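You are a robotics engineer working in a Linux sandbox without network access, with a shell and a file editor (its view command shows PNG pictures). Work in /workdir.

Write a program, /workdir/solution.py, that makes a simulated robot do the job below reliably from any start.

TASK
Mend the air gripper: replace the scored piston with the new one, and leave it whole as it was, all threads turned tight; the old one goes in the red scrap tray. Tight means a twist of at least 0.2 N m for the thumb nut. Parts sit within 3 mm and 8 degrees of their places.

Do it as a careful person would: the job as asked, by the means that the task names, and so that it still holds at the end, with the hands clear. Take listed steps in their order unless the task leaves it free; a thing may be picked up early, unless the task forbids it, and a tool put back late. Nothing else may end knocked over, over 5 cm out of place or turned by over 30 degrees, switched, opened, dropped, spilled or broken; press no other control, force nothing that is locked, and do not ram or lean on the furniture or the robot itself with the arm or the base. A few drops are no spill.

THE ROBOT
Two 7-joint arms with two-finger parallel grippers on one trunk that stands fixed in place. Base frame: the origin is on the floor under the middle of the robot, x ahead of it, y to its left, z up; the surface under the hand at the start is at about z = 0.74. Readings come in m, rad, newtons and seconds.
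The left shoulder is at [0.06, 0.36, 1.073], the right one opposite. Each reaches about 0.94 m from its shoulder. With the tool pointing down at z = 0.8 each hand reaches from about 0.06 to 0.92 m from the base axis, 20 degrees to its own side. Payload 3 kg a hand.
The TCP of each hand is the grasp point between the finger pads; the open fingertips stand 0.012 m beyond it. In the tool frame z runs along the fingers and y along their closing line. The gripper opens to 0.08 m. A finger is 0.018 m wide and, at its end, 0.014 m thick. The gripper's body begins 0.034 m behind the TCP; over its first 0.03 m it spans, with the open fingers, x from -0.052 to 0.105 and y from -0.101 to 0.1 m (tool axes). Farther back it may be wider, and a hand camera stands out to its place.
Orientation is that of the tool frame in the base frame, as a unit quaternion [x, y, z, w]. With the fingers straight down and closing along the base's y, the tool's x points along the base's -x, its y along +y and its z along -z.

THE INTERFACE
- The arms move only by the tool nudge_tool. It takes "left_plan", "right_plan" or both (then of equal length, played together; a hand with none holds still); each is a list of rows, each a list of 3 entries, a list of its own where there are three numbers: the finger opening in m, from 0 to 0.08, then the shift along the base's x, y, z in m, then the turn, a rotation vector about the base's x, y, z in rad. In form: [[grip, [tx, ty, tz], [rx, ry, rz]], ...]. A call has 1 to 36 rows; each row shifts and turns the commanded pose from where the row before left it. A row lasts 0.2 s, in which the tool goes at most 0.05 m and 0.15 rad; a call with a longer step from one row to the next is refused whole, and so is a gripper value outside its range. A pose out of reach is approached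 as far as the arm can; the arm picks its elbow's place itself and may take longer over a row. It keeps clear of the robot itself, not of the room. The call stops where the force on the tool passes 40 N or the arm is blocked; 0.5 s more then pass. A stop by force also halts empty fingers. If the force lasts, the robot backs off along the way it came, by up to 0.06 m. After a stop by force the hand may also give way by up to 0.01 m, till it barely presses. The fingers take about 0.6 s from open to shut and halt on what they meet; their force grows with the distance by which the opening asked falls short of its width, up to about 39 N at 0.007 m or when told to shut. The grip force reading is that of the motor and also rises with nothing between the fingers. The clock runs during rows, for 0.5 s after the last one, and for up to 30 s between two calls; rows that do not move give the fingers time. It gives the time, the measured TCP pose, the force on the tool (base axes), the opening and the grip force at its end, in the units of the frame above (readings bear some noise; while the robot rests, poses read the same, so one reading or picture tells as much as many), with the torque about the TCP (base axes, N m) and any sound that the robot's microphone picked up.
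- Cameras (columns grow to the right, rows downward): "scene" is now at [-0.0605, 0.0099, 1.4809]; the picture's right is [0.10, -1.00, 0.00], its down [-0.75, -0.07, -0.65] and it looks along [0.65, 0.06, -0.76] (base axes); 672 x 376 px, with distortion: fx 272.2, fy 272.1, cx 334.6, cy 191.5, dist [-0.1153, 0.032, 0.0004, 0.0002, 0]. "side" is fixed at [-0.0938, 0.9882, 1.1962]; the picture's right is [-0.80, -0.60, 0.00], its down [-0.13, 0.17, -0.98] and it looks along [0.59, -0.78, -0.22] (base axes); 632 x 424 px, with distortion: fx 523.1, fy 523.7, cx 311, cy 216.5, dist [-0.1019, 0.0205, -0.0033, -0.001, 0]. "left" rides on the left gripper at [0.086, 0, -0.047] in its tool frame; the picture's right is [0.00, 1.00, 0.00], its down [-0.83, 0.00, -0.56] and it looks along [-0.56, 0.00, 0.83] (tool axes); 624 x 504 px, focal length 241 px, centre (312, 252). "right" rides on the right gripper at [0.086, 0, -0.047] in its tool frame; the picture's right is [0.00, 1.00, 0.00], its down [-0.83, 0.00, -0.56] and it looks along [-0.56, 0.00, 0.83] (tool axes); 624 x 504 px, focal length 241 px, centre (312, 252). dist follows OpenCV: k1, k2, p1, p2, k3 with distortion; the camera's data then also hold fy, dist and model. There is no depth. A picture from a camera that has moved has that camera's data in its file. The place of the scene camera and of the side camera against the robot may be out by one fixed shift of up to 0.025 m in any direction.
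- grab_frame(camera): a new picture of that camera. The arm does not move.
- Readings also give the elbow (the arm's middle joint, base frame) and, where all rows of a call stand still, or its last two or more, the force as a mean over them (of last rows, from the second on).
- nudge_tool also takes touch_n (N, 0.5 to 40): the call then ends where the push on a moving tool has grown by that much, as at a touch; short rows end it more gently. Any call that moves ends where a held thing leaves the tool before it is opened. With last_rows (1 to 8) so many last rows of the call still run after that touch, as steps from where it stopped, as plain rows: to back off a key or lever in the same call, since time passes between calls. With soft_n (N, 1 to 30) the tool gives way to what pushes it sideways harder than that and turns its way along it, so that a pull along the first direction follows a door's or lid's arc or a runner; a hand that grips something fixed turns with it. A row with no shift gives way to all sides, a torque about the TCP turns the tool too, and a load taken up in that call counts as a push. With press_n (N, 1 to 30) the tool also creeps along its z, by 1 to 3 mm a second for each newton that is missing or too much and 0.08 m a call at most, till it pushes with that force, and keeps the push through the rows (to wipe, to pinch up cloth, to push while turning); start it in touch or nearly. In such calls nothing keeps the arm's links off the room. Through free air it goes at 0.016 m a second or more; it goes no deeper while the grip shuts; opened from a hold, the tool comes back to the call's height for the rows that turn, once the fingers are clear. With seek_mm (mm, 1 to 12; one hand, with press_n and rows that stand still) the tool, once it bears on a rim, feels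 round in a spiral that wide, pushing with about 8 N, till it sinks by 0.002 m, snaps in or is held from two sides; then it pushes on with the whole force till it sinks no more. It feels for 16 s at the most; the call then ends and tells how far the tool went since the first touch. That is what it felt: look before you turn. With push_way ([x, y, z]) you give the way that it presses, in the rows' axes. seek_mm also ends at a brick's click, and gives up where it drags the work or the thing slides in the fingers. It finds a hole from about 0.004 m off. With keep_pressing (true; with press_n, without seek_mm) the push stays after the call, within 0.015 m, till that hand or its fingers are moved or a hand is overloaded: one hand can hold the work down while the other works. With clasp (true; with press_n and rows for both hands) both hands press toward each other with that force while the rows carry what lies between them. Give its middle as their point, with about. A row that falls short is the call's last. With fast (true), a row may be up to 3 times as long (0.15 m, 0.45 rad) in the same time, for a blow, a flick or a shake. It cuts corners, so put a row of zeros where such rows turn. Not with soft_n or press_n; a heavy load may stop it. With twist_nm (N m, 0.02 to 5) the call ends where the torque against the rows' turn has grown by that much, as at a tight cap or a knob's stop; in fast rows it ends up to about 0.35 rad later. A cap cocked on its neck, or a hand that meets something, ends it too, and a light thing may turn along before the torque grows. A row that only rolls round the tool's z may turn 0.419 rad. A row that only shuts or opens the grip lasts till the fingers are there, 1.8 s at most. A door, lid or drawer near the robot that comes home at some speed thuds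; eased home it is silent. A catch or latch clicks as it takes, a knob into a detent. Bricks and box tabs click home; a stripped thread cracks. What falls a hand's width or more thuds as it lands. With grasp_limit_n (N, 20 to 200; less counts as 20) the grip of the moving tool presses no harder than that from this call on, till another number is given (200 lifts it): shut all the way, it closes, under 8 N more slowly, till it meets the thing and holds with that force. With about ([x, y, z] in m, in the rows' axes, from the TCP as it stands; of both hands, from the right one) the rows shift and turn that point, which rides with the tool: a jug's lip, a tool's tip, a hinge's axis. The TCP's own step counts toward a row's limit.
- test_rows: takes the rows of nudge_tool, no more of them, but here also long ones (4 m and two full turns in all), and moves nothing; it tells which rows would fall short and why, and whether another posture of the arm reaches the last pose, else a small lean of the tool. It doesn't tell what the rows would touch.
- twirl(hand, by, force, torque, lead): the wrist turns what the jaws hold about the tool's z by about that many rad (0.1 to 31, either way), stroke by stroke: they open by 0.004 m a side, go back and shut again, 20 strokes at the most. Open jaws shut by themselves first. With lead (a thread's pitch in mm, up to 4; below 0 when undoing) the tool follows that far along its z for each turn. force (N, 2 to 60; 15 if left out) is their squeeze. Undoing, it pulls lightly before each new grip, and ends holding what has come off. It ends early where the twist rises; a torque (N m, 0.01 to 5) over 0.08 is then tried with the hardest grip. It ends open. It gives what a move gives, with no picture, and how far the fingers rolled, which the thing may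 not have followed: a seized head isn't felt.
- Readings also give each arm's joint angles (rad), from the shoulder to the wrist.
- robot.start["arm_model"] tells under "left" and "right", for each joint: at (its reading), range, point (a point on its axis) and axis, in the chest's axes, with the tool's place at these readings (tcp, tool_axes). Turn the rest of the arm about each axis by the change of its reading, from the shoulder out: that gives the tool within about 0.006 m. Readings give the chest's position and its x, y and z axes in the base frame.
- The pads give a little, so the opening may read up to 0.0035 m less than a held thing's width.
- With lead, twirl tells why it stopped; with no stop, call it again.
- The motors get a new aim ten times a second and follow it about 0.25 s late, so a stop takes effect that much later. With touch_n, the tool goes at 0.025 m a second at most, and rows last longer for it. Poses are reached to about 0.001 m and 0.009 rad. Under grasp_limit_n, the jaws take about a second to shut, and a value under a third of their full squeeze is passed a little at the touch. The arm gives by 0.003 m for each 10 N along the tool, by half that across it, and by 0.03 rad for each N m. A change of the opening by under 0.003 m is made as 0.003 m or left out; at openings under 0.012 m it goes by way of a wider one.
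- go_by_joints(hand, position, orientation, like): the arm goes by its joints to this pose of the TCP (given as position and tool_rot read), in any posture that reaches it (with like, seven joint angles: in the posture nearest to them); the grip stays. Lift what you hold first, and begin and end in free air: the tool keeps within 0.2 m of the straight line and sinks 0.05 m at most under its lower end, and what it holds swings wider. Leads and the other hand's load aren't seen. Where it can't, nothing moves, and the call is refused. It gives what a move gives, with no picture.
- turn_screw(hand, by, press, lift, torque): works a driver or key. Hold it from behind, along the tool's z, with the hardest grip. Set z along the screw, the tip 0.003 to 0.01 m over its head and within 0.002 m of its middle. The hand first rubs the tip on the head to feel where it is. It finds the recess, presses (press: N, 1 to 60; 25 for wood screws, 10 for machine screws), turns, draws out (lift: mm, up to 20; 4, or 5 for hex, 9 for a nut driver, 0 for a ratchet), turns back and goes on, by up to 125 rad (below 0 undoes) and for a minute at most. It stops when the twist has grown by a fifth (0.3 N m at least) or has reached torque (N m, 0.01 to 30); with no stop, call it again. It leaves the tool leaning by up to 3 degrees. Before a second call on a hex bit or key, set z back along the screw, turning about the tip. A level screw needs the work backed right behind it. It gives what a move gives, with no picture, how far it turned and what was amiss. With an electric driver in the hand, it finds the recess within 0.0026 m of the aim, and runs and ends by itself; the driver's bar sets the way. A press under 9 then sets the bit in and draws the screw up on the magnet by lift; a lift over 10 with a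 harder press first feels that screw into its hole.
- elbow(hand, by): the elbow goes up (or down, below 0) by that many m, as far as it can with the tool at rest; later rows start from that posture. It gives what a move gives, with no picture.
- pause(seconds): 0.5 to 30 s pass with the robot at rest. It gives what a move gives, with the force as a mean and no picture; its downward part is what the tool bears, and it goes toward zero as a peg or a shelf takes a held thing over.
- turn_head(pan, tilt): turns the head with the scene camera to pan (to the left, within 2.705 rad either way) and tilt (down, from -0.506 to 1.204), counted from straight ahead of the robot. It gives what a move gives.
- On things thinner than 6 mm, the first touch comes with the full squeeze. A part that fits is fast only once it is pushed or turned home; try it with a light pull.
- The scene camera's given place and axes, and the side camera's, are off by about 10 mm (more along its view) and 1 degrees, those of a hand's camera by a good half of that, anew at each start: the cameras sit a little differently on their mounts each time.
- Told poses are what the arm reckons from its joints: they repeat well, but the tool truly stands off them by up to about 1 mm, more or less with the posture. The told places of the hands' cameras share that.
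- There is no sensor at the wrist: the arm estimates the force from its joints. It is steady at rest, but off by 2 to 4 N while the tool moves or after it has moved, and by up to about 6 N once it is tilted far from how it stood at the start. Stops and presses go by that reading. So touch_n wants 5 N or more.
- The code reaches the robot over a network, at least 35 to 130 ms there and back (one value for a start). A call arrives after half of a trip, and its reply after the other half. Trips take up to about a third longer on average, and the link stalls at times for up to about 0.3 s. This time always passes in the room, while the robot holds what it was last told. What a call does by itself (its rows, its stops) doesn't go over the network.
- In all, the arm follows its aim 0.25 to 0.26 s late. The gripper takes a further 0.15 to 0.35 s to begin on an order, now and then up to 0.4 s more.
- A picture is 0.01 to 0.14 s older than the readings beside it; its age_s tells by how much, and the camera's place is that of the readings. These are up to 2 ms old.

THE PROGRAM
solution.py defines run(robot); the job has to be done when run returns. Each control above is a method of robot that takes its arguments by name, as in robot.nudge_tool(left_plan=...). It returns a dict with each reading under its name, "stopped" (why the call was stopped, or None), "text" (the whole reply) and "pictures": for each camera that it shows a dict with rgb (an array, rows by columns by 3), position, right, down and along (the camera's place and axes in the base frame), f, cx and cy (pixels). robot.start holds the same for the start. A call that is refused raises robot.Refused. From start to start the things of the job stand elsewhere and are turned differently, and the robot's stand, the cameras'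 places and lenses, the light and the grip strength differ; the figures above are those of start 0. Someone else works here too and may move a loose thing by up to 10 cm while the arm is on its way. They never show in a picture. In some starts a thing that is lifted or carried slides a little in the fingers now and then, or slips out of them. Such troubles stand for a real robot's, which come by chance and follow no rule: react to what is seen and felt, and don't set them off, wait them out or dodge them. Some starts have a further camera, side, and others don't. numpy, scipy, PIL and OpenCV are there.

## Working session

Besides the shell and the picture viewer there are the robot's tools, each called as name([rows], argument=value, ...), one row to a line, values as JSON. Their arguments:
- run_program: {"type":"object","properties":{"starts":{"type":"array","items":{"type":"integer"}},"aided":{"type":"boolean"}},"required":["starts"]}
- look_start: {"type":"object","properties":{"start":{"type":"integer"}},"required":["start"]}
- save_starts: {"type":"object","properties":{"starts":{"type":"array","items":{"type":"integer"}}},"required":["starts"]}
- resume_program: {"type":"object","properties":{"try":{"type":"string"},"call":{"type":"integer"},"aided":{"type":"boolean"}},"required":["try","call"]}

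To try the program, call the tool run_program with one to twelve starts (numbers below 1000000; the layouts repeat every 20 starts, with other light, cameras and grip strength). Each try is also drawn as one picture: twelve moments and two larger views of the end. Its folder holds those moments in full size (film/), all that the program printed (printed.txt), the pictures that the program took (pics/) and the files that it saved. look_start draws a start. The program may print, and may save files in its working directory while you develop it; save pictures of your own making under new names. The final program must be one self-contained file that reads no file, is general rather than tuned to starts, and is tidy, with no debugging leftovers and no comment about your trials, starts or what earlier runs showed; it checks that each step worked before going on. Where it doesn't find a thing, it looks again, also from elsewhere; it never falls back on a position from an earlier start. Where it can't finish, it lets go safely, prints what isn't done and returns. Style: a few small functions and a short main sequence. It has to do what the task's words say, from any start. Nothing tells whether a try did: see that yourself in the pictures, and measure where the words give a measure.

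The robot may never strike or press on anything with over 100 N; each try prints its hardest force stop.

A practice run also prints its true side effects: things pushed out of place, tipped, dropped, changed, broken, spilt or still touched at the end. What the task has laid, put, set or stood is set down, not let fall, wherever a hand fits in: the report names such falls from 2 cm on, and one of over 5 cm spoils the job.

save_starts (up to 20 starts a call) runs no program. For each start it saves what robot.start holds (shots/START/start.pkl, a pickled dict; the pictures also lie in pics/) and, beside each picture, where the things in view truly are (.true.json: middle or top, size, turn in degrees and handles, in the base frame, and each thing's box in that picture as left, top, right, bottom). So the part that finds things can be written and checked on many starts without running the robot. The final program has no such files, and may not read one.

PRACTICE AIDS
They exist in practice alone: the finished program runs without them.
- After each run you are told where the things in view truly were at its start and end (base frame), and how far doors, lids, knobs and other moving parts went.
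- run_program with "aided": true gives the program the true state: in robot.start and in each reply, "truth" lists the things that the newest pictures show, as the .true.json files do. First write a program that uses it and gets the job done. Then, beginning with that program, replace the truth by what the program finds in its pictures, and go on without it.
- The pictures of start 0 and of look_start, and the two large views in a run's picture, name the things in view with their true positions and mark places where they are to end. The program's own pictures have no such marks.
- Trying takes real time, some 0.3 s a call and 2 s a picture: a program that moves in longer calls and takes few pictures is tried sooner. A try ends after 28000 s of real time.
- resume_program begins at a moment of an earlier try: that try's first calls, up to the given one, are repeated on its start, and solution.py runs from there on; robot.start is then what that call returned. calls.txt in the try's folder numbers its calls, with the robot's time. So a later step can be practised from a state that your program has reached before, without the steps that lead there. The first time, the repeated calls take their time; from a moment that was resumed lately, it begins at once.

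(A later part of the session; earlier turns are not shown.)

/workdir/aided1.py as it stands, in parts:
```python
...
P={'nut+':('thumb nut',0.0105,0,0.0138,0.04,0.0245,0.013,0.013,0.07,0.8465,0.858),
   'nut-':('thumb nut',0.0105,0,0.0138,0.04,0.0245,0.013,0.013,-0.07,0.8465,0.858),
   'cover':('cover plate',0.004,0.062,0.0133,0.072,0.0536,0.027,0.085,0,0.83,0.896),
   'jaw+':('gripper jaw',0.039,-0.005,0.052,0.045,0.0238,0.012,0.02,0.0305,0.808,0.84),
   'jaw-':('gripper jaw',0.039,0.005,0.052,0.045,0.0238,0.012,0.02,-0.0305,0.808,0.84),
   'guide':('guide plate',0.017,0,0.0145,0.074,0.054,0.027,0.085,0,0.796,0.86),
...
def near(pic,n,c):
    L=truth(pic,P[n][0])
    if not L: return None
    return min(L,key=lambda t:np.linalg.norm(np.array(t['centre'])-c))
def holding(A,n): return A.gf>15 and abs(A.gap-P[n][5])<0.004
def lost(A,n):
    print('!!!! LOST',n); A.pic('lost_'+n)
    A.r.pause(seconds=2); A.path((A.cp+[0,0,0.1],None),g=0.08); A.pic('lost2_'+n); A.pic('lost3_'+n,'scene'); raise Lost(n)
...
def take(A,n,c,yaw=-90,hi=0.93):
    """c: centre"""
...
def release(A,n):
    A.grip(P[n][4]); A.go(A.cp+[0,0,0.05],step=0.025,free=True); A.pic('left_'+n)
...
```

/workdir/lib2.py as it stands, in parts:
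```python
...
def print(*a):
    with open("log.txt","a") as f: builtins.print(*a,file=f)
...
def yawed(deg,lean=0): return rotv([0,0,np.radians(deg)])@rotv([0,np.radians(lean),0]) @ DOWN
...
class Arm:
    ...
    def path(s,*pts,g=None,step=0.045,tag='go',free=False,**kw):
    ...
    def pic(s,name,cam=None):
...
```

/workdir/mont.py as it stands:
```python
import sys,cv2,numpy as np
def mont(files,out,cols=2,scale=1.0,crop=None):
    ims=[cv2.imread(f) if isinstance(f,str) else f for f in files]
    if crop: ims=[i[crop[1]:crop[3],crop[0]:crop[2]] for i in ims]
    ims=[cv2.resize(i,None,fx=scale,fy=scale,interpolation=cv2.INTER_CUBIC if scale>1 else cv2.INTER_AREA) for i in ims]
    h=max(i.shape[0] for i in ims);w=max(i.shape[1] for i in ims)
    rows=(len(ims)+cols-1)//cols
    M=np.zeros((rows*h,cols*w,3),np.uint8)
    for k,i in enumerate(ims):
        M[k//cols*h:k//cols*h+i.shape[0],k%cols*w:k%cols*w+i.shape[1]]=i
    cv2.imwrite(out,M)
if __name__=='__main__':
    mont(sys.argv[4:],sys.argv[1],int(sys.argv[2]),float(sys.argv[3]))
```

```bash
cd /workdir; grep -n "222.4\|225.7" runs/011_start15/calls.txt; (cat lib2.py; sed '/^def run/,$d' aided1.py) > solution.py; cat >> solution.py <<'E'
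def run(robot):
    try: job(robot)
    except Exception:
        import traceback; print(traceback.format_exc())
def job(robot):
    L=Arm(robot,'left'); G=np.array([0.57,0.05])
    seat=lambda n:np.array([G[0],G[1]+P[n][8],P[n][9]+P[n][1]])
    at={'new':[.422,.058,.77],'guide':[.3,.15,.757],'jaw-':[.42,-.09,.779],'jaw+':[.51,.271,.779],'cover':[.41,.189,.744],'nut-':[.509,-.161,.75]}
    for n in at:
        gz=take(L,n,np.array(at[n])); gy=P[n][2]; zc=P[n][10]+gz; p=L.cp.copy(); q=np.array([G[0],seat(n)[1]+gy,P[n][9]+gz])
        L.path((p+[0,0,0.02],None,0.008),([p[0],p[1],zc],None,0.025),([q[0],q[1],zc],yawed(-90),0.03),free=True,tag='carry')
        for dx,dy,kw in ((0,1.5,{}),(0,-1.5,{}),(1.5,0,{}),(0,2.5,{}),(0,-2.5,{}),(2.5,0,{}),(0,3.5,{}),(0,0,{})):
            L.cp=L.p.copy(); o=np.array([dx,dy,0])/1000
            L.path(([L.p[0],L.p[1],zc],None,0.008),(np.array([q[0],q[1],zc])+o,yawed(-90)),tag='up')
            if not holding(L,n): lost(L,n)
            L.path((q+o+[0,0,0.004],None,0.005),(q+o-[0,0,0.004],None,0.002),touch_n=8,tag='down')
            t=near(L.pic('x'),n,L.p)
            print('RES',n,dx,dy,'short',round((L.p[2]-q[2])*1000,1),'tool',np.round((L.p-q)[:2]*1000,1),L.F,'part',t and np.round((np.array(t['centre'])-seat(n))*1000),t and t['tilt'])
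        release(L,n)
E
```

```text
108:108 222.4 s nudge_tool
109:109 225.7 s nudge_tool
110:110 225.7 s grab_frame
222:222 441.5 s grab_frame
```

resume_program(try="011_start15", call=109, aided=true)

```text
start 15: the program ran to its end; ended at 496 s after 198 calls; force stops 0; side effects: none; picture: runs/013_start15/film.png
truly, at the start (base frame, m): new piston middle [0.422, 0.058, 0.77], turned 113.0 degrees; guide plate middle [0.57, 0.05, 0.813], turned -90.0 degrees; brass wedge middle [0.57, 0.05, 0.82], turned -90.0 degrees; gripper jaw middle [0.57, 0.019, 0.847], turned -90.0 degrees; gripper jaw middle [0.57, 0.08, 0.847], turned 90.0 degrees; cover plate middle [0.57, 0.05, 0.834], turned -90.0 degrees; thumb nut middle [0.57, 0.12, 0.848], turned -90.0 degrees; thumb nut middle [0.57, -0.02, 0.848], turned -90.0 degrees; scrap top [0.56, -0.29, 0.744], turned -90.0 degrees; leaflet middle [0.781, 0.136, 0.873], turned -106.0 degrees; red scrap tray middle [0.56, -0.29, 0.757], turned -90.0 degrees
truly, at the end (base frame, m): new piston middle [0.57, 0.049, 0.794], turned 112.0 degrees; guide plate middle [0.57, 0.05, 0.813], turned -90.0 degrees; brass wedge middle [0.57, 0.049, 0.82], turned -90.0 degrees; gripper jaw middle [0.57, 0.019, 0.847], turned -90.0 degrees; gripper jaw middle [0.57, 0.08, 0.847], turned 90.0 degrees; cover plate middle [0.57, 0.05, 0.834], turned -90.0 degrees; thumb nut middle [0.51, 0.211, 0.75], turned -73.0 degrees; thumb nut middle [0.57, -0.02, 0.856], turned -135.0 degrees; scored piston middle [0.56, -0.292, 0.758], turned 120.0 degrees; scrap top [0.56, -0.29, 0.744], turned -90.0 degrees; leaflet middle [0.781, 0.136, 0.873], turned -106.0 degrees; red scrap tray middle [0.56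, -0.29, 0.757], turned -90.0 degrees
```

```bash
cd /workdir; grep "RES\|LOST\|Error" runs/013_start15/log.txt | cut -c1-200
```

```text
RES new 0 1.5 short 4.4 tool [0.3 1.1] [-0.9  0.6  0.5] part [0. 1. 5.] 0
RES new 0 -1.5 short 29.5 tool [-0.4 -0.3] [ 0.3  0.1 -0.3] part [ 0. -1. 30.] 0
RES new 1.5 0 short 29.5 tool [ 0.9 -0.7] [ 0.4  0.1 -0.3] part [ 1. -1. 30.] 0
RES new 0 2.5 short 4.3 tool [0.2 1.2] [-0.1 -2.9  1.8] part [0. 1. 5.] 0
RES new 0 -2.5 short 29.6 tool [ 0.3 -0.5] [-1.2 -0.1  1. ] part [ 0. -1. 30.] 0
RES new 2.5 0 short 30.5 tool [ 2.  -0.9] [-0.1 -0.9 -0.8] part [ 2. -1. 31.] 0
RES new 0 3.5 short 4.4 tool [0.2 1.4] [-1.5 -2.7  0.3] part [0. 1. 5.] 0
RES new 0 0 short 4.4 tool [0.2 1.4] [-0.7 -0.3  0.2] part [0. 1. 5.] 0
RES guide 0 1.5 short -0.1 tool [-0.3  1.1] [-1.2  0.3 -4.6] part [ 0.  0. -0.] 0
RES guide 0 -1.5 short 49.9 tool [ 0.1 -0.9] [ 2.   1.8 -3.9] part [ 0. -2. 50.] 0
RES guide 1.5 0 short 49.0 tool [0.8 0.4] [-0.3 -0.9 -6.7] part [ 1. -1. 49.] 0
RES guide 0 2.5 short -0.4 tool [0.6 1.7] [ 1.6 -0.4 -5.2] part [ 1.  0. -0.] 0
RES guide 0 -2.5 short 50.6 tool [ 0.6 -2.1] [ 0.5 -2.5 -6.5] part [ 1. -4. 51.] 0
RES guide 2.5 0 short 49.7 tool [1.1 0.5] [-0.9 -1.  -5.8] part [ 1. -1. 50.] 0
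RES guide 0 3.5 short 49.2 tool [0.2 2.2] [ 1.   0.4 -5.5] part [ 0.  1. 50.] 0
RES guide 0 0 short -0.1 tool [0.8 1. ] [ 1.6 -0.2 -4.8] part [ 1. -1. -0.] 0
RES jaw- 0 1.5 short -0.0 tool [-0.1  1. ] [-0.2  1.2 -2.5] part [ 0.  0. -0.] 0
RES jaw- 0 -1.5 short -0.1 tool [ 0.1 -1.6] [ 0.3  1.5 -3.8] part [ 0. -3. -0.] 0
RES jaw- 1.5 0 short -0.2 tool [1.3 0.5] [ 1.  -0.5 -1.9] part [ 1. -1. -0.] 0
RES jaw- 0 2.5 short -0.2 tool [0.2 1.7] [-0.1  0.  -1.3] part [ 0.  1. -0.] 0
RES jaw- 0 -2.5 short -0.1 tool [ 0.  -2.5] [-0.8  1.6  6.5] part [ 0. -4. -0.] 0
RES jaw- 2.5 0 short 7.0 tool [2.1 0.9] [ 1.1 -0.1 -2.5] part [2. 0. 7.] 0
RES jaw- 0 3.5 short -0.0 tool [0.  2.1] [ 0.6 -3.  -0.2] part [ 0.  1. -0.] 0
RES jaw- 0 0 short 0.1 tool [0.4 0.7] [ 0.9  0.1 -3.1] part [ 0.  0. -0.] 0
RES jaw+ 0 1.5 short -0.3 tool [0.1 1.8] [ 2.3  0.2 -1.8] part [ 0.  2. -0.] 0
RES jaw+ 0 -1.5 short -0.4 tool [ 0.3 -0.6] [ 0.8 -0.2 -3.1] part [ 0. -2. -0.] 0
RES jaw+ 1.5 0 short -0.3 tool [ 1.  -0.2] [ 1.  -0.3 -1.6] part [ 1. -1. -0.] 0
RES jaw+ 0 2.5 short -0.3 tool [0.3 2.6] [-0.2 -0.7 -2. ] part [ 0.  3. -0.] 0
RES jaw+ 0 -2.5 short -0.1 tool [ 0.3 -1.9] [ 0.8  2.  -3.1] part [ 0. -3. -0.] 0
RES jaw+ 2.5 0 short 6.8 tool [ 2.3 -1.1] [-0.3 -0.4 -2.2] part [ 2. -2.  7.] 0
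RES jaw+ 0 3.5 short -0.3 tool [-0.1  3.5] [-0.2 -0.4 -3. ] part [ 0.  4. -0.] 0
RES jaw+ 0 0 short -0.4 tool [-0.2 -0.5] [ 0.2 -2.5 -2.4] part [ 0. -1. -0.] 0
RES cover 0 1.5 short -0.2 tool [0.3 0.6] [-1.   0.5  1. ] part [0. 0. 0.] 0
RES cover 0 -1.5 short -0.2 tool [ 0.  -0.9] [ 0.7  1.1 -0.4] part [ 0. -1.  0.] 0
RES cover 1.5 0 short 55.2 tool [1.3 0.2] [ 0.9  1.5 -1.1] part [ 1.  0. 57.] 2
RES cover 0 2.5 short 0.1 tool [0. 1.] [ 0.2 -4.5  1.2] part [0. 1. 2.] 1
RES cover 0 -2.5 short 0.1 tool [ 0.2 -0.7] [-0.1 -0.6  1. ] part [ 0. -1.  1.] 1
RES cover 2.5 0 short 53.7 tool [ 2.6 -0.6] [ 1.3 -0.7 -0.8] part [ 2. -1. 58.] 4
RES cover 0 3.5 short 1.6 tool [0.1 1. ] [-0.3 -3.7 -0.1] part [0. 1. 8.] 6
RES cover 0 0 short 4.9 tool [0.1 0.8] [-0.1 -4.8 -2.2] part [ 0.  1. 11.] 5
RES nut- 0 1.5 short -1.6 tool [-0.2  0.9] [ 1.  -1.6  0.5] part [ 0.  0. -1.] 0
RES nut- 0 -1.5 short -1.1 tool [-0.1  0. ] [-0.4 -0.7  0.5] part [ 0.  0. -1.] 0
RES nut- 1.5 0 short -0.4 tool [-0.1 -1.3] [-3.1  0.9 -2.1] part [ 0.  0. -1.] 0
RES nut- 0 2.5 short 1.3 tool [2.3 2.6] [0.8 0.9 0. ] part [2. 4. 1.] 0
RES nut- 0 -2.5 short -0.5 tool [ 0.  -1.6] [-0.5  0.8  0.9] part [ 0.  0. -1.] 0
RES nut- 2.5 0 short -0.2 tool [ 0.  -1.7] [-2.   0.5  1. ] part [ 0.  0. -1.] 0
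RES nut- 0 3.5 short 1.6 tool [1.8 4.9] [0.5 0.8 2.3] part [2. 6. 1.] 0
RES nut- 0 0 short -0.1 tool [ 0. -1.] [ 0.  -0.9  0.9] part [ 0.  0. -1.] 0
```

```bash
cd /workdir; ls; ls src runs; cat src/a_head.py src/b_geom.py src/c_shapes.py src/d_see.py
```

```text
__pycache__
aided1.py
cal0.py
cal1.py
cal2.py
col.py
data.py
dims.json
dims.py
fing.py
fing2.py
ft.py
lab.py
lib0.py
lib1.py
lib2.py
mock.py
models.py
mont.py
mounts.pkl
mounts2.pkl
pics
pv.py
runs
shots
solution.py
src
start0
t1.py
t2.py
t3.py
t4.py
tune.py
v
vis.py
runs:
002_start19
003_start19
004_start19
005_start19
006_start19
006_start2
006_start4
007_start1
007_start10
007_start12
007_start19
007_start39
007_start5
008_start19
009_start19
010_start0
010_start10
010_start13
010_start14
010_start15
010_start17
010_start19
010_start2
010_start3
010_start5
010_start6
010_start8
011_start0
011_start10
011_start13
011_start14
011_start15
011_start17
011_start19
011_start2
011_start3
011_start5
011_start6
011_start8
012_start19
013_start15

src:
a_head.py
b_geom.py
c_shapes.py
d_see.py
"""Mend the air gripper: take it apart, change the piston and build it up again.

Every part has a model of a few convex pieces. The models are fitted to the hand cameras' pictures to find the
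parts, in the fingers too, and make the height map by which grasps, routes and places to put things are chosen.
"""
import itertools

import cv2
import numpy as np
from scipy.spatial import ConvexHull
from scipy.spatial.transform import Rotation

TABLE = 0.74
MM, DEG = 0.001, np.pi / 180
RANDOM = np.random.default_rng(0)
inv = np.linalg.inv


class Trouble(Exception):
    """A step has not gone as it should."""


# ---------------------------------------------------------------- models

def pose(place=(0, 0, 0), turn=(0, 0, 0)):
    matrix = np.eye(4)
    matrix[:3, :3], matrix[:3, 3] = Rotation.from_rotvec(turn).as_matrix(), place
    return matrix


def apply(matrix, points):
    return np.asarray(points) @ matrix[:3, :3].T + matrix[:3, 3]


def turn_of(matrix):
    return Rotation.from_matrix(matrix[:3, :3]).as_rotvec()


def prism(xs, outline):
    return [(x, y, z) for x in xs for y, z in outline]


def box(*spans):
    return list(itertools.product(*spans))


def lathe(*outline, y=0):
    angles = np.linspace(0, 2 * np.pi, 10 + int(outline[0][0] / 2) * 2, endpoint=False)
    return [(radius * np.cos(a), y + radius * np.sin(a), z) for a in angles for radius, z in outline]


def twice(*pieces):
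    return [np.multiply(piece, (sign, sign, 1)) for piece in pieces for sign in (1, -1)]


class Shape:
    """Convex pieces, given by their corners in mm, with points along their edges and throughout their bulk."""

    def __init__(self, colours, *pieces):
        self.colours = tuple(colours.split())
        self.pieces = [np.array(piece) * MM for piece in pieces]
        hulls = [ConvexHull(piece) for piece in self.pieces]
        planes = [np.unique(hull.equations.round(6), axis=0) for hull in hulls]
        self.planes, self.firsts = np.vstack(planes), np.cumsum([0] + [len(p) for p in planes[:-1]])
        edges = np.array([sample for hull in hulls for sample in self.edge_samples(hull)])
        at, _, one, other = edges.transpose(1, 0, 2)
        joints = [self.contains(at + 0.1 * MM * (a * one + b * other)) for a, b in ((1, -1), (-1, 1), (1, 1))]
        self.edges = edges[~np.any(joints, axis=0)].transpose(1, 0, 2)
        low, high = at.min(0), at.max(0)
        grid = np.array(box(*(np.arange(a + MM, b, 6 * MM) for a, b in zip(low, high))))
        self.bulk = np.vstack([grid[self.contains(grid)], self.edges[0, ::2], *self.pieces])
        self.middle, self.size = (low + high) / 2, high - low

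    @staticmethod
    def edge_samples(hull):
        """Point, direction and the two faces' normals, every 2 mm along the edges."""
        for face, k in box(range(len(hull.simplices)), range(3)):
            one, other = hull.equations[[face, hull.neighbors[face, k]], :3]
            if hull.neighbors[face, k] > face and one @ other < 0.999:
                a, b = hull.points[np.delete(hull.simplices[face], k)]
                count = int(np.linalg.norm(b - a) / (2 * MM)) + 1
                yield from ((a + (b - a) * (i + 0.5) / count, (b - a) / count, one, other) for i in range(count))

    def heights(self, points):
        return points @ self.planes[:, :3].T + self.planes[:, 3]

    def contains(self, points):
        return (np.maximum.reduceat(self.heights(points), self.firsts, axis=1) < 0).any(1)

    def hides(self, eye, points):
        a, b = self.heights(eye) + 0.2 * MM, self.heights(points) + 0.2 * MM
        cut = np.clip(a / (a - b + 1e-12), 0, 1)
        enter = np.maximum.reduceat(np.where(a > 0, np.where(b > 0, 1, cut), 0), self.firsts, axis=1)
        leave = np.minimum.reduceat(np.where(b > 0, cut, 1), self.firsts, axis=1)
        return (enter < leave).any(1)


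BODY = Shape("steel black", box((-50, 50), (-115.3, 115.3), (0, 10)), box((-27, 27), (-84.6, 84.6), (10, 56)),
             lathe((20.6, 24), (20.6, 56.15)), *twice(lathe((4, 56), (4, 106.5), (2.2, 110), y=70)))
GUIDE = Shape("orange", box((-26.7, 26.7), (-85.2, 85.2), (0, 12)),
              *twice(box((13.6, 26.7), (-56.3, 56.3), (12, 19.8)), box((-26.7, 26.7), (56.3, 85.2), (12, 34))))
COVER = Shape("steel", *twice(box((13.4, 27), (-40.3, 40.3), (0.3, 8.3)), box((-27, 27), (40.3, 85.2), (0.3, 8.3))))
NUT = Shape("brass", lathe((8.8, 0.2), (8.8, 8.5)), lathe((12.7, 8.5), (12.7, 21.1)), lathe((4.5, 0), (4.5, 21.3)))
WEDGE = Shape("brass", prism((-12, 12), [(-18.1, 0), (18.1, 0), (9, 16.7), (-9, 16.7)]), lathe((5.5, 0), (5.5, 16.9)))
JAW = (prism((-12, 12), [(-9.4, 0), (19.4, 0), (19.4, 21), (-19.6, 21)]),
       prism((-12, 12), [(-14.5, 21), (0.4, 21), (0.4, 64), (-4.5, 78), (-14.5, 78)]),
       box((-11.3, 11.3), (-17.3, -14.5), (51, 75.7)))
PISTON = (lathe((19.5, 0.2), (19.5, 12.4), (18.2, 14)), lathe((20, 5), (20, 10.6)),
          lathe((6.9, 14), (6.9, 46.8), (5, 48.7)), lathe((5, 48.7), (5, 58.9), (3.8, 60.2)))
TRAY = Shape("red", box((-57, 57), (-72, 72), (0, 4)),
             *twice(box((57, 60), (-75, 75), (0, 35)), box((-57, 57), (72, 75), (0, 35))))
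PAD = Shape("black", box((-8.6, 8.6), (0, 9.6), (-5.7, 9.7)))
FINGER = Shape("steel", box((-8.6, 8.6), (9.6, 14.7), (-5.7, 9.9)), box((-9.8, 9.8), (12, 26.4), (-37, -23.4)),
               prism((-9.8, 9.8), [(8.5, -5.7), (15.2, -5.7), (26.4, -23.4), (17.6, -23.4)]))
PALM = Shape("steel", box((-20, 20), (-101, 101), (-100, -36)))


# ---------------------------------------------------------------- seeing

# The logarithms of red over green, of blue over green and of green, each less that of the table.
COLOURS = {"table": (0, 0, -0.1), "steel": (0.21, 0.11, 0.2), "black": (0.13, 0.03, -1), "brass": (0.33, -0.55, 0),
           "orange": (0.75, -0.45, 0), "red": (0.95, 0.1, -0.7), "tan": (0.42, -0.12, 0)}


def smooth(image, blur):
    return cv2.GaussianBlur(image.astype(np.float32), (0, 0), blur)


def slopes(image, blur):
    image = smooth(image, blur) * (blur + 0.7)
    return cv2.Sobel(image, -1, 1, 0, scale=0.3), cv2.Sobel(image, -1, 0, 1, scale=0.3)


def sample(image, pixels):
    return cv2.remap(image, pixels.astype(np.float32), None, cv2.INTER_LINEAR)


class View:
    """A picture, the camera's pose, and the things that are known to stand in it, as (shape, pose)."""

    def __init__(self, picture, camera, things):
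        self.rgb, self.camera, self.things = picture["rgb"], camera, things
        self.focal, self.centre = picture["f"], np.array([picture["cx"], picture["cy"]])
        red, green, blue = np.log(smooth(self.rgb, 1) + 8).transpose(2, 0, 1)
        tones = np.dstack([red - green, blue - green, green])
        greenish = (red + blue - 2 * green < -0.17) & (red - green < -0.05)
        tones -= np.median(tones[greenish], axis=0) if greenish.any() else 0
        self.labels = np.argmin([(tones - np.float32(c)) ** 2 @ np.float32((1, 1, 0.06)) for c in COLOURS.values()], 0)
        self.cues = {}

    def mask(self, *colours):
        return np.isin(self.labels, [list(COLOURS).index(colour) for colour in colours]).astype(np.float32)

    def project(self, points):
        points = apply(inv(self.camera), points)
        return points[..., :2] / np.maximum(points[..., 2:], MM) * self.focal + self.centre

    def shows(self, points, things):
        pixels = self.project(points)
        seen = ((pixels > 3) & (pixels < np.subtract(self.labels.shape[::-1], 4))).all(1)
        for shape, place in things:
            seen[seen] = ~shape.hides(apply(inv(place), self.camera[:3, 3]), apply(inv(place), points[seen]))
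        return seen

    def outline(self, shape, place, others):
        """A shape's visible edges: points, outward normals in the picture, and which lie on its silhouette."""
        at, along, one, other = shape.edges @ place[:3, :3].T
        at = at + place[:3, 3]
        fronts = [((at - self.camera[:3, 3]) * normal).sum(1) < 0 for normal in (one, other)]
        rim = fronts[0] != fronts[1]
        pixels = self.project(at)
        across = (self.project(at + along) - pixels)[:, ::-1] * (1, -1)
        length = np.linalg.norm(across, axis=1) + 1e-9
        across *= (np.sign(((self.project(at + MM * (one + other)) - pixels) * across).sum(1)) / length)[:, None]
        keep = (rim | fronts[0] & ((one * other).sum(1) < 0.8)) & (RANDOM.random(len(at)) < length)
        keep[keep] = self.shows(at[keep], self.things + others)
        return at[keep], across[keep], rim[keep]

    def match(self, shape, points, across, rim, blur):
        """How well each edge point lies on an edge of the picture, with the shape's colour on its inner side."""
        if blur not in self.cues:
            u, v = slopes(np.sqrt(self.rgb + 4.0), blur)
            self.cues[blur] = np.dstack([(u * u).sum(2), 2 * (u * v).sum(2), (v * v).sum(2)])
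        if (shape.colours, blur) not in self.cues:
            self.cues[shape.colours, blur] = np.dstack(slopes(self.mask(*shape.colours), blur))
        pixels, (u, v) = self.project(points), across.T
        edge = np.sqrt(np.abs((sample(self.cues[blur], pixels) * np.c_[u * u, u * v, v * v]).sum(2)))
        return edge / (edge + 2.5) - 0.4 * rim * (sample(self.cues[shape.colours, blur], pixels) * across).sum(2)


def fit(views, items, others, frame, spread, blurs=(3, 3, 1.5, 1.5, 0.7, 0.7, 0.7, 0.7), count=300):
    """Shift and turn the items together, in the frame's axes, till they match the views; others may hide them.

    The spread, in mm and degrees, says how far they may be off. Gives the motion and the match, from 0 to 1.
    """
    spread = np.repeat((MM, DEG), 3) * spread
    tries = RANDOM.normal(size=(3 * count, 6)) * spread
    tries[0], motion, last = 0, np.eye(4), None
    for blur in blurs:
        if blur != last:
            moved, last = [(shape, motion @ place) for shape, place in items], blur
            outlines = [(view, item[0], *view.outline(*item, moved + others)) for view in views for item in moved]
            outlines = [(view, shape, apply(inv(motion @ frame), at), *rest)
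                        for view, shape, at, *rest in outlines if len(at)]
            if sum(len(outline[2]) for outline in outlines) < 15:
                return motion, 0.0
        turns = frame[:3, :3] @ Rotation.from_rotvec(tries[:, 3:]).as_matrix()
        shifts = apply(frame, tries[:, None, :3])
        match = np.hstack([view.match(shape, at @ turns.transpose(0, 2, 1) + shifts, across, rim, blur)
                           for view, shape, at, across, rim in outlines]).mean(1)
        order = np.argsort(0.004 * ((tries / (spread + 1e-12)) ** 2).sum(1) - match)
        best = tries[order[:count // 12]]
        motion = frame @ pose(best[0, :3], best[0, 3:]) @ inv(frame)
        a, b, c = best[RANDOM.integers(len(best), size=(3, count))]
        tries = np.vstack([best, a + 0.6 * (b - c) + RANDOM.normal(size=(count, 6)) * spread * 0.03 * blur])
    return motion, match[order[0]]
```

```bash
cd /workdir; cat ft.py; cat data.py; cat pv.py
```

```text
import data as dt, pickle, time, numpy as np
exec(''.join(open(f'/workdir/src/{f}.py').read() for f in ('a_head','b_geom','c_shapes','d_see')))
np.set_printoptions(precision=2,suppress=True,linewidth=200)
mo=pickle.load(open('/workdir/mounts2.pkl','rb')); NOM=dt.NOM
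def hand(T,gap,PAD=PAD,FINGER=FINGER):
    return [(s,T@pose(turn=(0,0,a))@pose((0,gap/2,0))) for s in (PAD,FINGER) for a in (0,np.pi)]
def overlay(v,items,s=2,crop=None):
    im=cv2.resize((255*(v.rgb[:,:,::-1]/255.)**0.6).astype(np.uint8),None,fx=s,fy=s,interpolation=cv2.INTER_CUBIC)
    for sh,T in items:
        p,n,rim=v.outline(sh,T,items)
        for q,r in zip(v.project(p),rim): cv2.circle(im,tuple(np.round(((q+0.5)*s-0.5)*16).astype(int)),18,(0,0,255) if r else (255,0,255),-1,cv2.LINE_AA,4)
    im=im[::-1,::-1]
    if crop: im=im[int(crop[1]*s):int(crop[3]*s),int(crop[0]*s):int(crop[2]*s)]
    return im.copy()
def tile(ims,c,f='/workdir/v/a.png'):
    H=max(i.shape[0] for i in ims);W=max(i.shape[1] for i in ims)
    ims=[np.pad(i,((0,H-i.shape[0]),(0,W-i.shape[1]),(0,0))) for i in ims]; ims+=[ims[0]*0]*(-len(ims)%c)
    cv2.imwrite(f,np.vstack([np.hstack(ims[k:k+c]) for k in range(0,len(ims),c)]))
def score(v,items,others=()):
    r=[]
    for sh,T in items:
        o=v.outline(sh,T,list(items)+list(others))
        if len(o[0]): r.append(v.match(sh,o[0][None],o[1],o[2],0.7)[0])
    return np.hstack(r) if r else np.zeros(0)
SH={'thumb nut':(NUT,.021),'cover plate':(COVER,.008),'guide plate':(GUIDE,.034),'gripper jaw':(Shape('black tan',*JAW) if isinstance(JAW,tuple) else JAW,.078),'new piston':(Shape('steel',*PISTON),.06),'scored piston':(Shape('tan black',*PISTON),.06),'brass wedge':(WEDGE,.017),'red scrap tray':(TRAY,.035)}
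def tthings(tr):
    out=[]
    for t in tr:
        if t['name'] in SH and t['tilt']<3:
            sh,h=SH[t['name']]; T=pose(t['centre'],(0,0,np.radians(t['yaw']+90)))@pose((0,0,-h/2))
            if 'nut' in t['name'] and T[2,3]<0.742: T[2,3]=0.74
            if 'nut' in t['name'] and abs(T[2,3]-0.838)<0.001: T[2,3]=0.838
            if 'jaw' in t['name']: T=T@pose(turn=(0,0,np.pi))
            out.append((t['name'],sh,T))
    return out
MOUNTS={}
def mount(s):
    if s not in MOUNTS:
        p=dt.load(s,'001*')[0]
        m,sc=fit([View(p,NOM.copy(),[])],hand(np.eye(4),p['gap'])+[(PALM,np.eye(4))],[],np.eye(4),(5,5,5,.3,.3,.3),blurs=(8,8,5,5,3,3,1.5,1.5,0.7,0.7,0.7,0.7))
        MOUNTS[s]=inv(m)@NOM
    return MOUNTS[s]
def mkview(s,p): return View(p,p['tool']@mount(s),hand(p['tool'],p['gap'])+[(PALM,p['tool'])])
KEY={'nut':'thumb nut','cov':'cover plate','gui':'guide plate','jaw':'gripper jaw','new':'new piston','old':'scored piston'}
from models import *
import pickle,glob,functools
np.set_printoptions(precision=2,suppress=True,linewidth=200)
S=(0,2,3,5,6,8,10,13,14,15,17,19)
a=np.radians(34.2)
NOM=np.array([[0,-np.cos(a),-np.sin(a),0.086],[1,0,0,0],[0,-np.sin(a),np.cos(a),-0.047],[0,0,0,1]])
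def told(p):
    T=np.eye(4); T[:3]=np.array([p[k] for k in('right','down','along','position')]).T; return T
@functools.cache
def offset(s,cam,run='011'):
    d=[]
    for f in glob.glob(f'runs/{run}_start{s}/*grip_*.pkl'):
        p=pickle.load(open(f,'rb'))
        if p['cam']==cam: d.append((told(p)@inv(NOM))[:3,3]-p['tcp'])
    return np.median(d,0)
def load(s,pat,run='011',cam='left'):
    out=[]
    for f in sorted(glob.glob(f'runs/{run}_start{s}/{pat}.pkl')):
        p=pickle.load(open(f,'rb'))
        if p['cam']!=cam: continue
        p['position']=np.array(p['position'])-offset(s,cam); p['tool']=told(p)@inv(NOM); p['name']=f.split('/')[-1][:-4]; out.append(p)
    return out
def getG(s):
    p=load(s,'002*')[0]; return np.round([t for t in p['truth'] if t['name']=='cover plate'][0]['centre'][:2],2)
def fmt(m): return f"{np.round(m[:3,3]*1000,1)} {np.round(np.degrees(Rotation.from_matrix(m[:3,:3]).as_rotvec()),2)}"
import sys,pickle,cv2,numpy as np
from mont import mont
def load(f):
    return pickle.load(open(f,'rb'))
def img(f,rot=False,gamma=0.75):
    if f.endswith('.pkl'): i=load(f)['rgb'][:,:,::-1].copy()
    else: i=cv2.imread(f)
    i=(255*(i/255.)**gamma).astype(np.uint8)
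    return i[::-1,::-1].copy() if rot else i
if __name__=='__main__':
    import argparse
    a=argparse.ArgumentParser(); a.add_argument('files',nargs='+'); a.add_argument('-o',default='v/a.png'); a.add_argument('-c',type=int,default=2); a.add_argument('-s',type=float,default=1); a.add_argument('-r',action='store_true'); a.add_argument('-x',type=int,nargs=4); a.add_argument('-g',type=float,default=0.75)
    a=a.parse_args()
    mont([img(f,a.r,a.g) for f in a.files],a.o,a.c,a.s,a.x)
```

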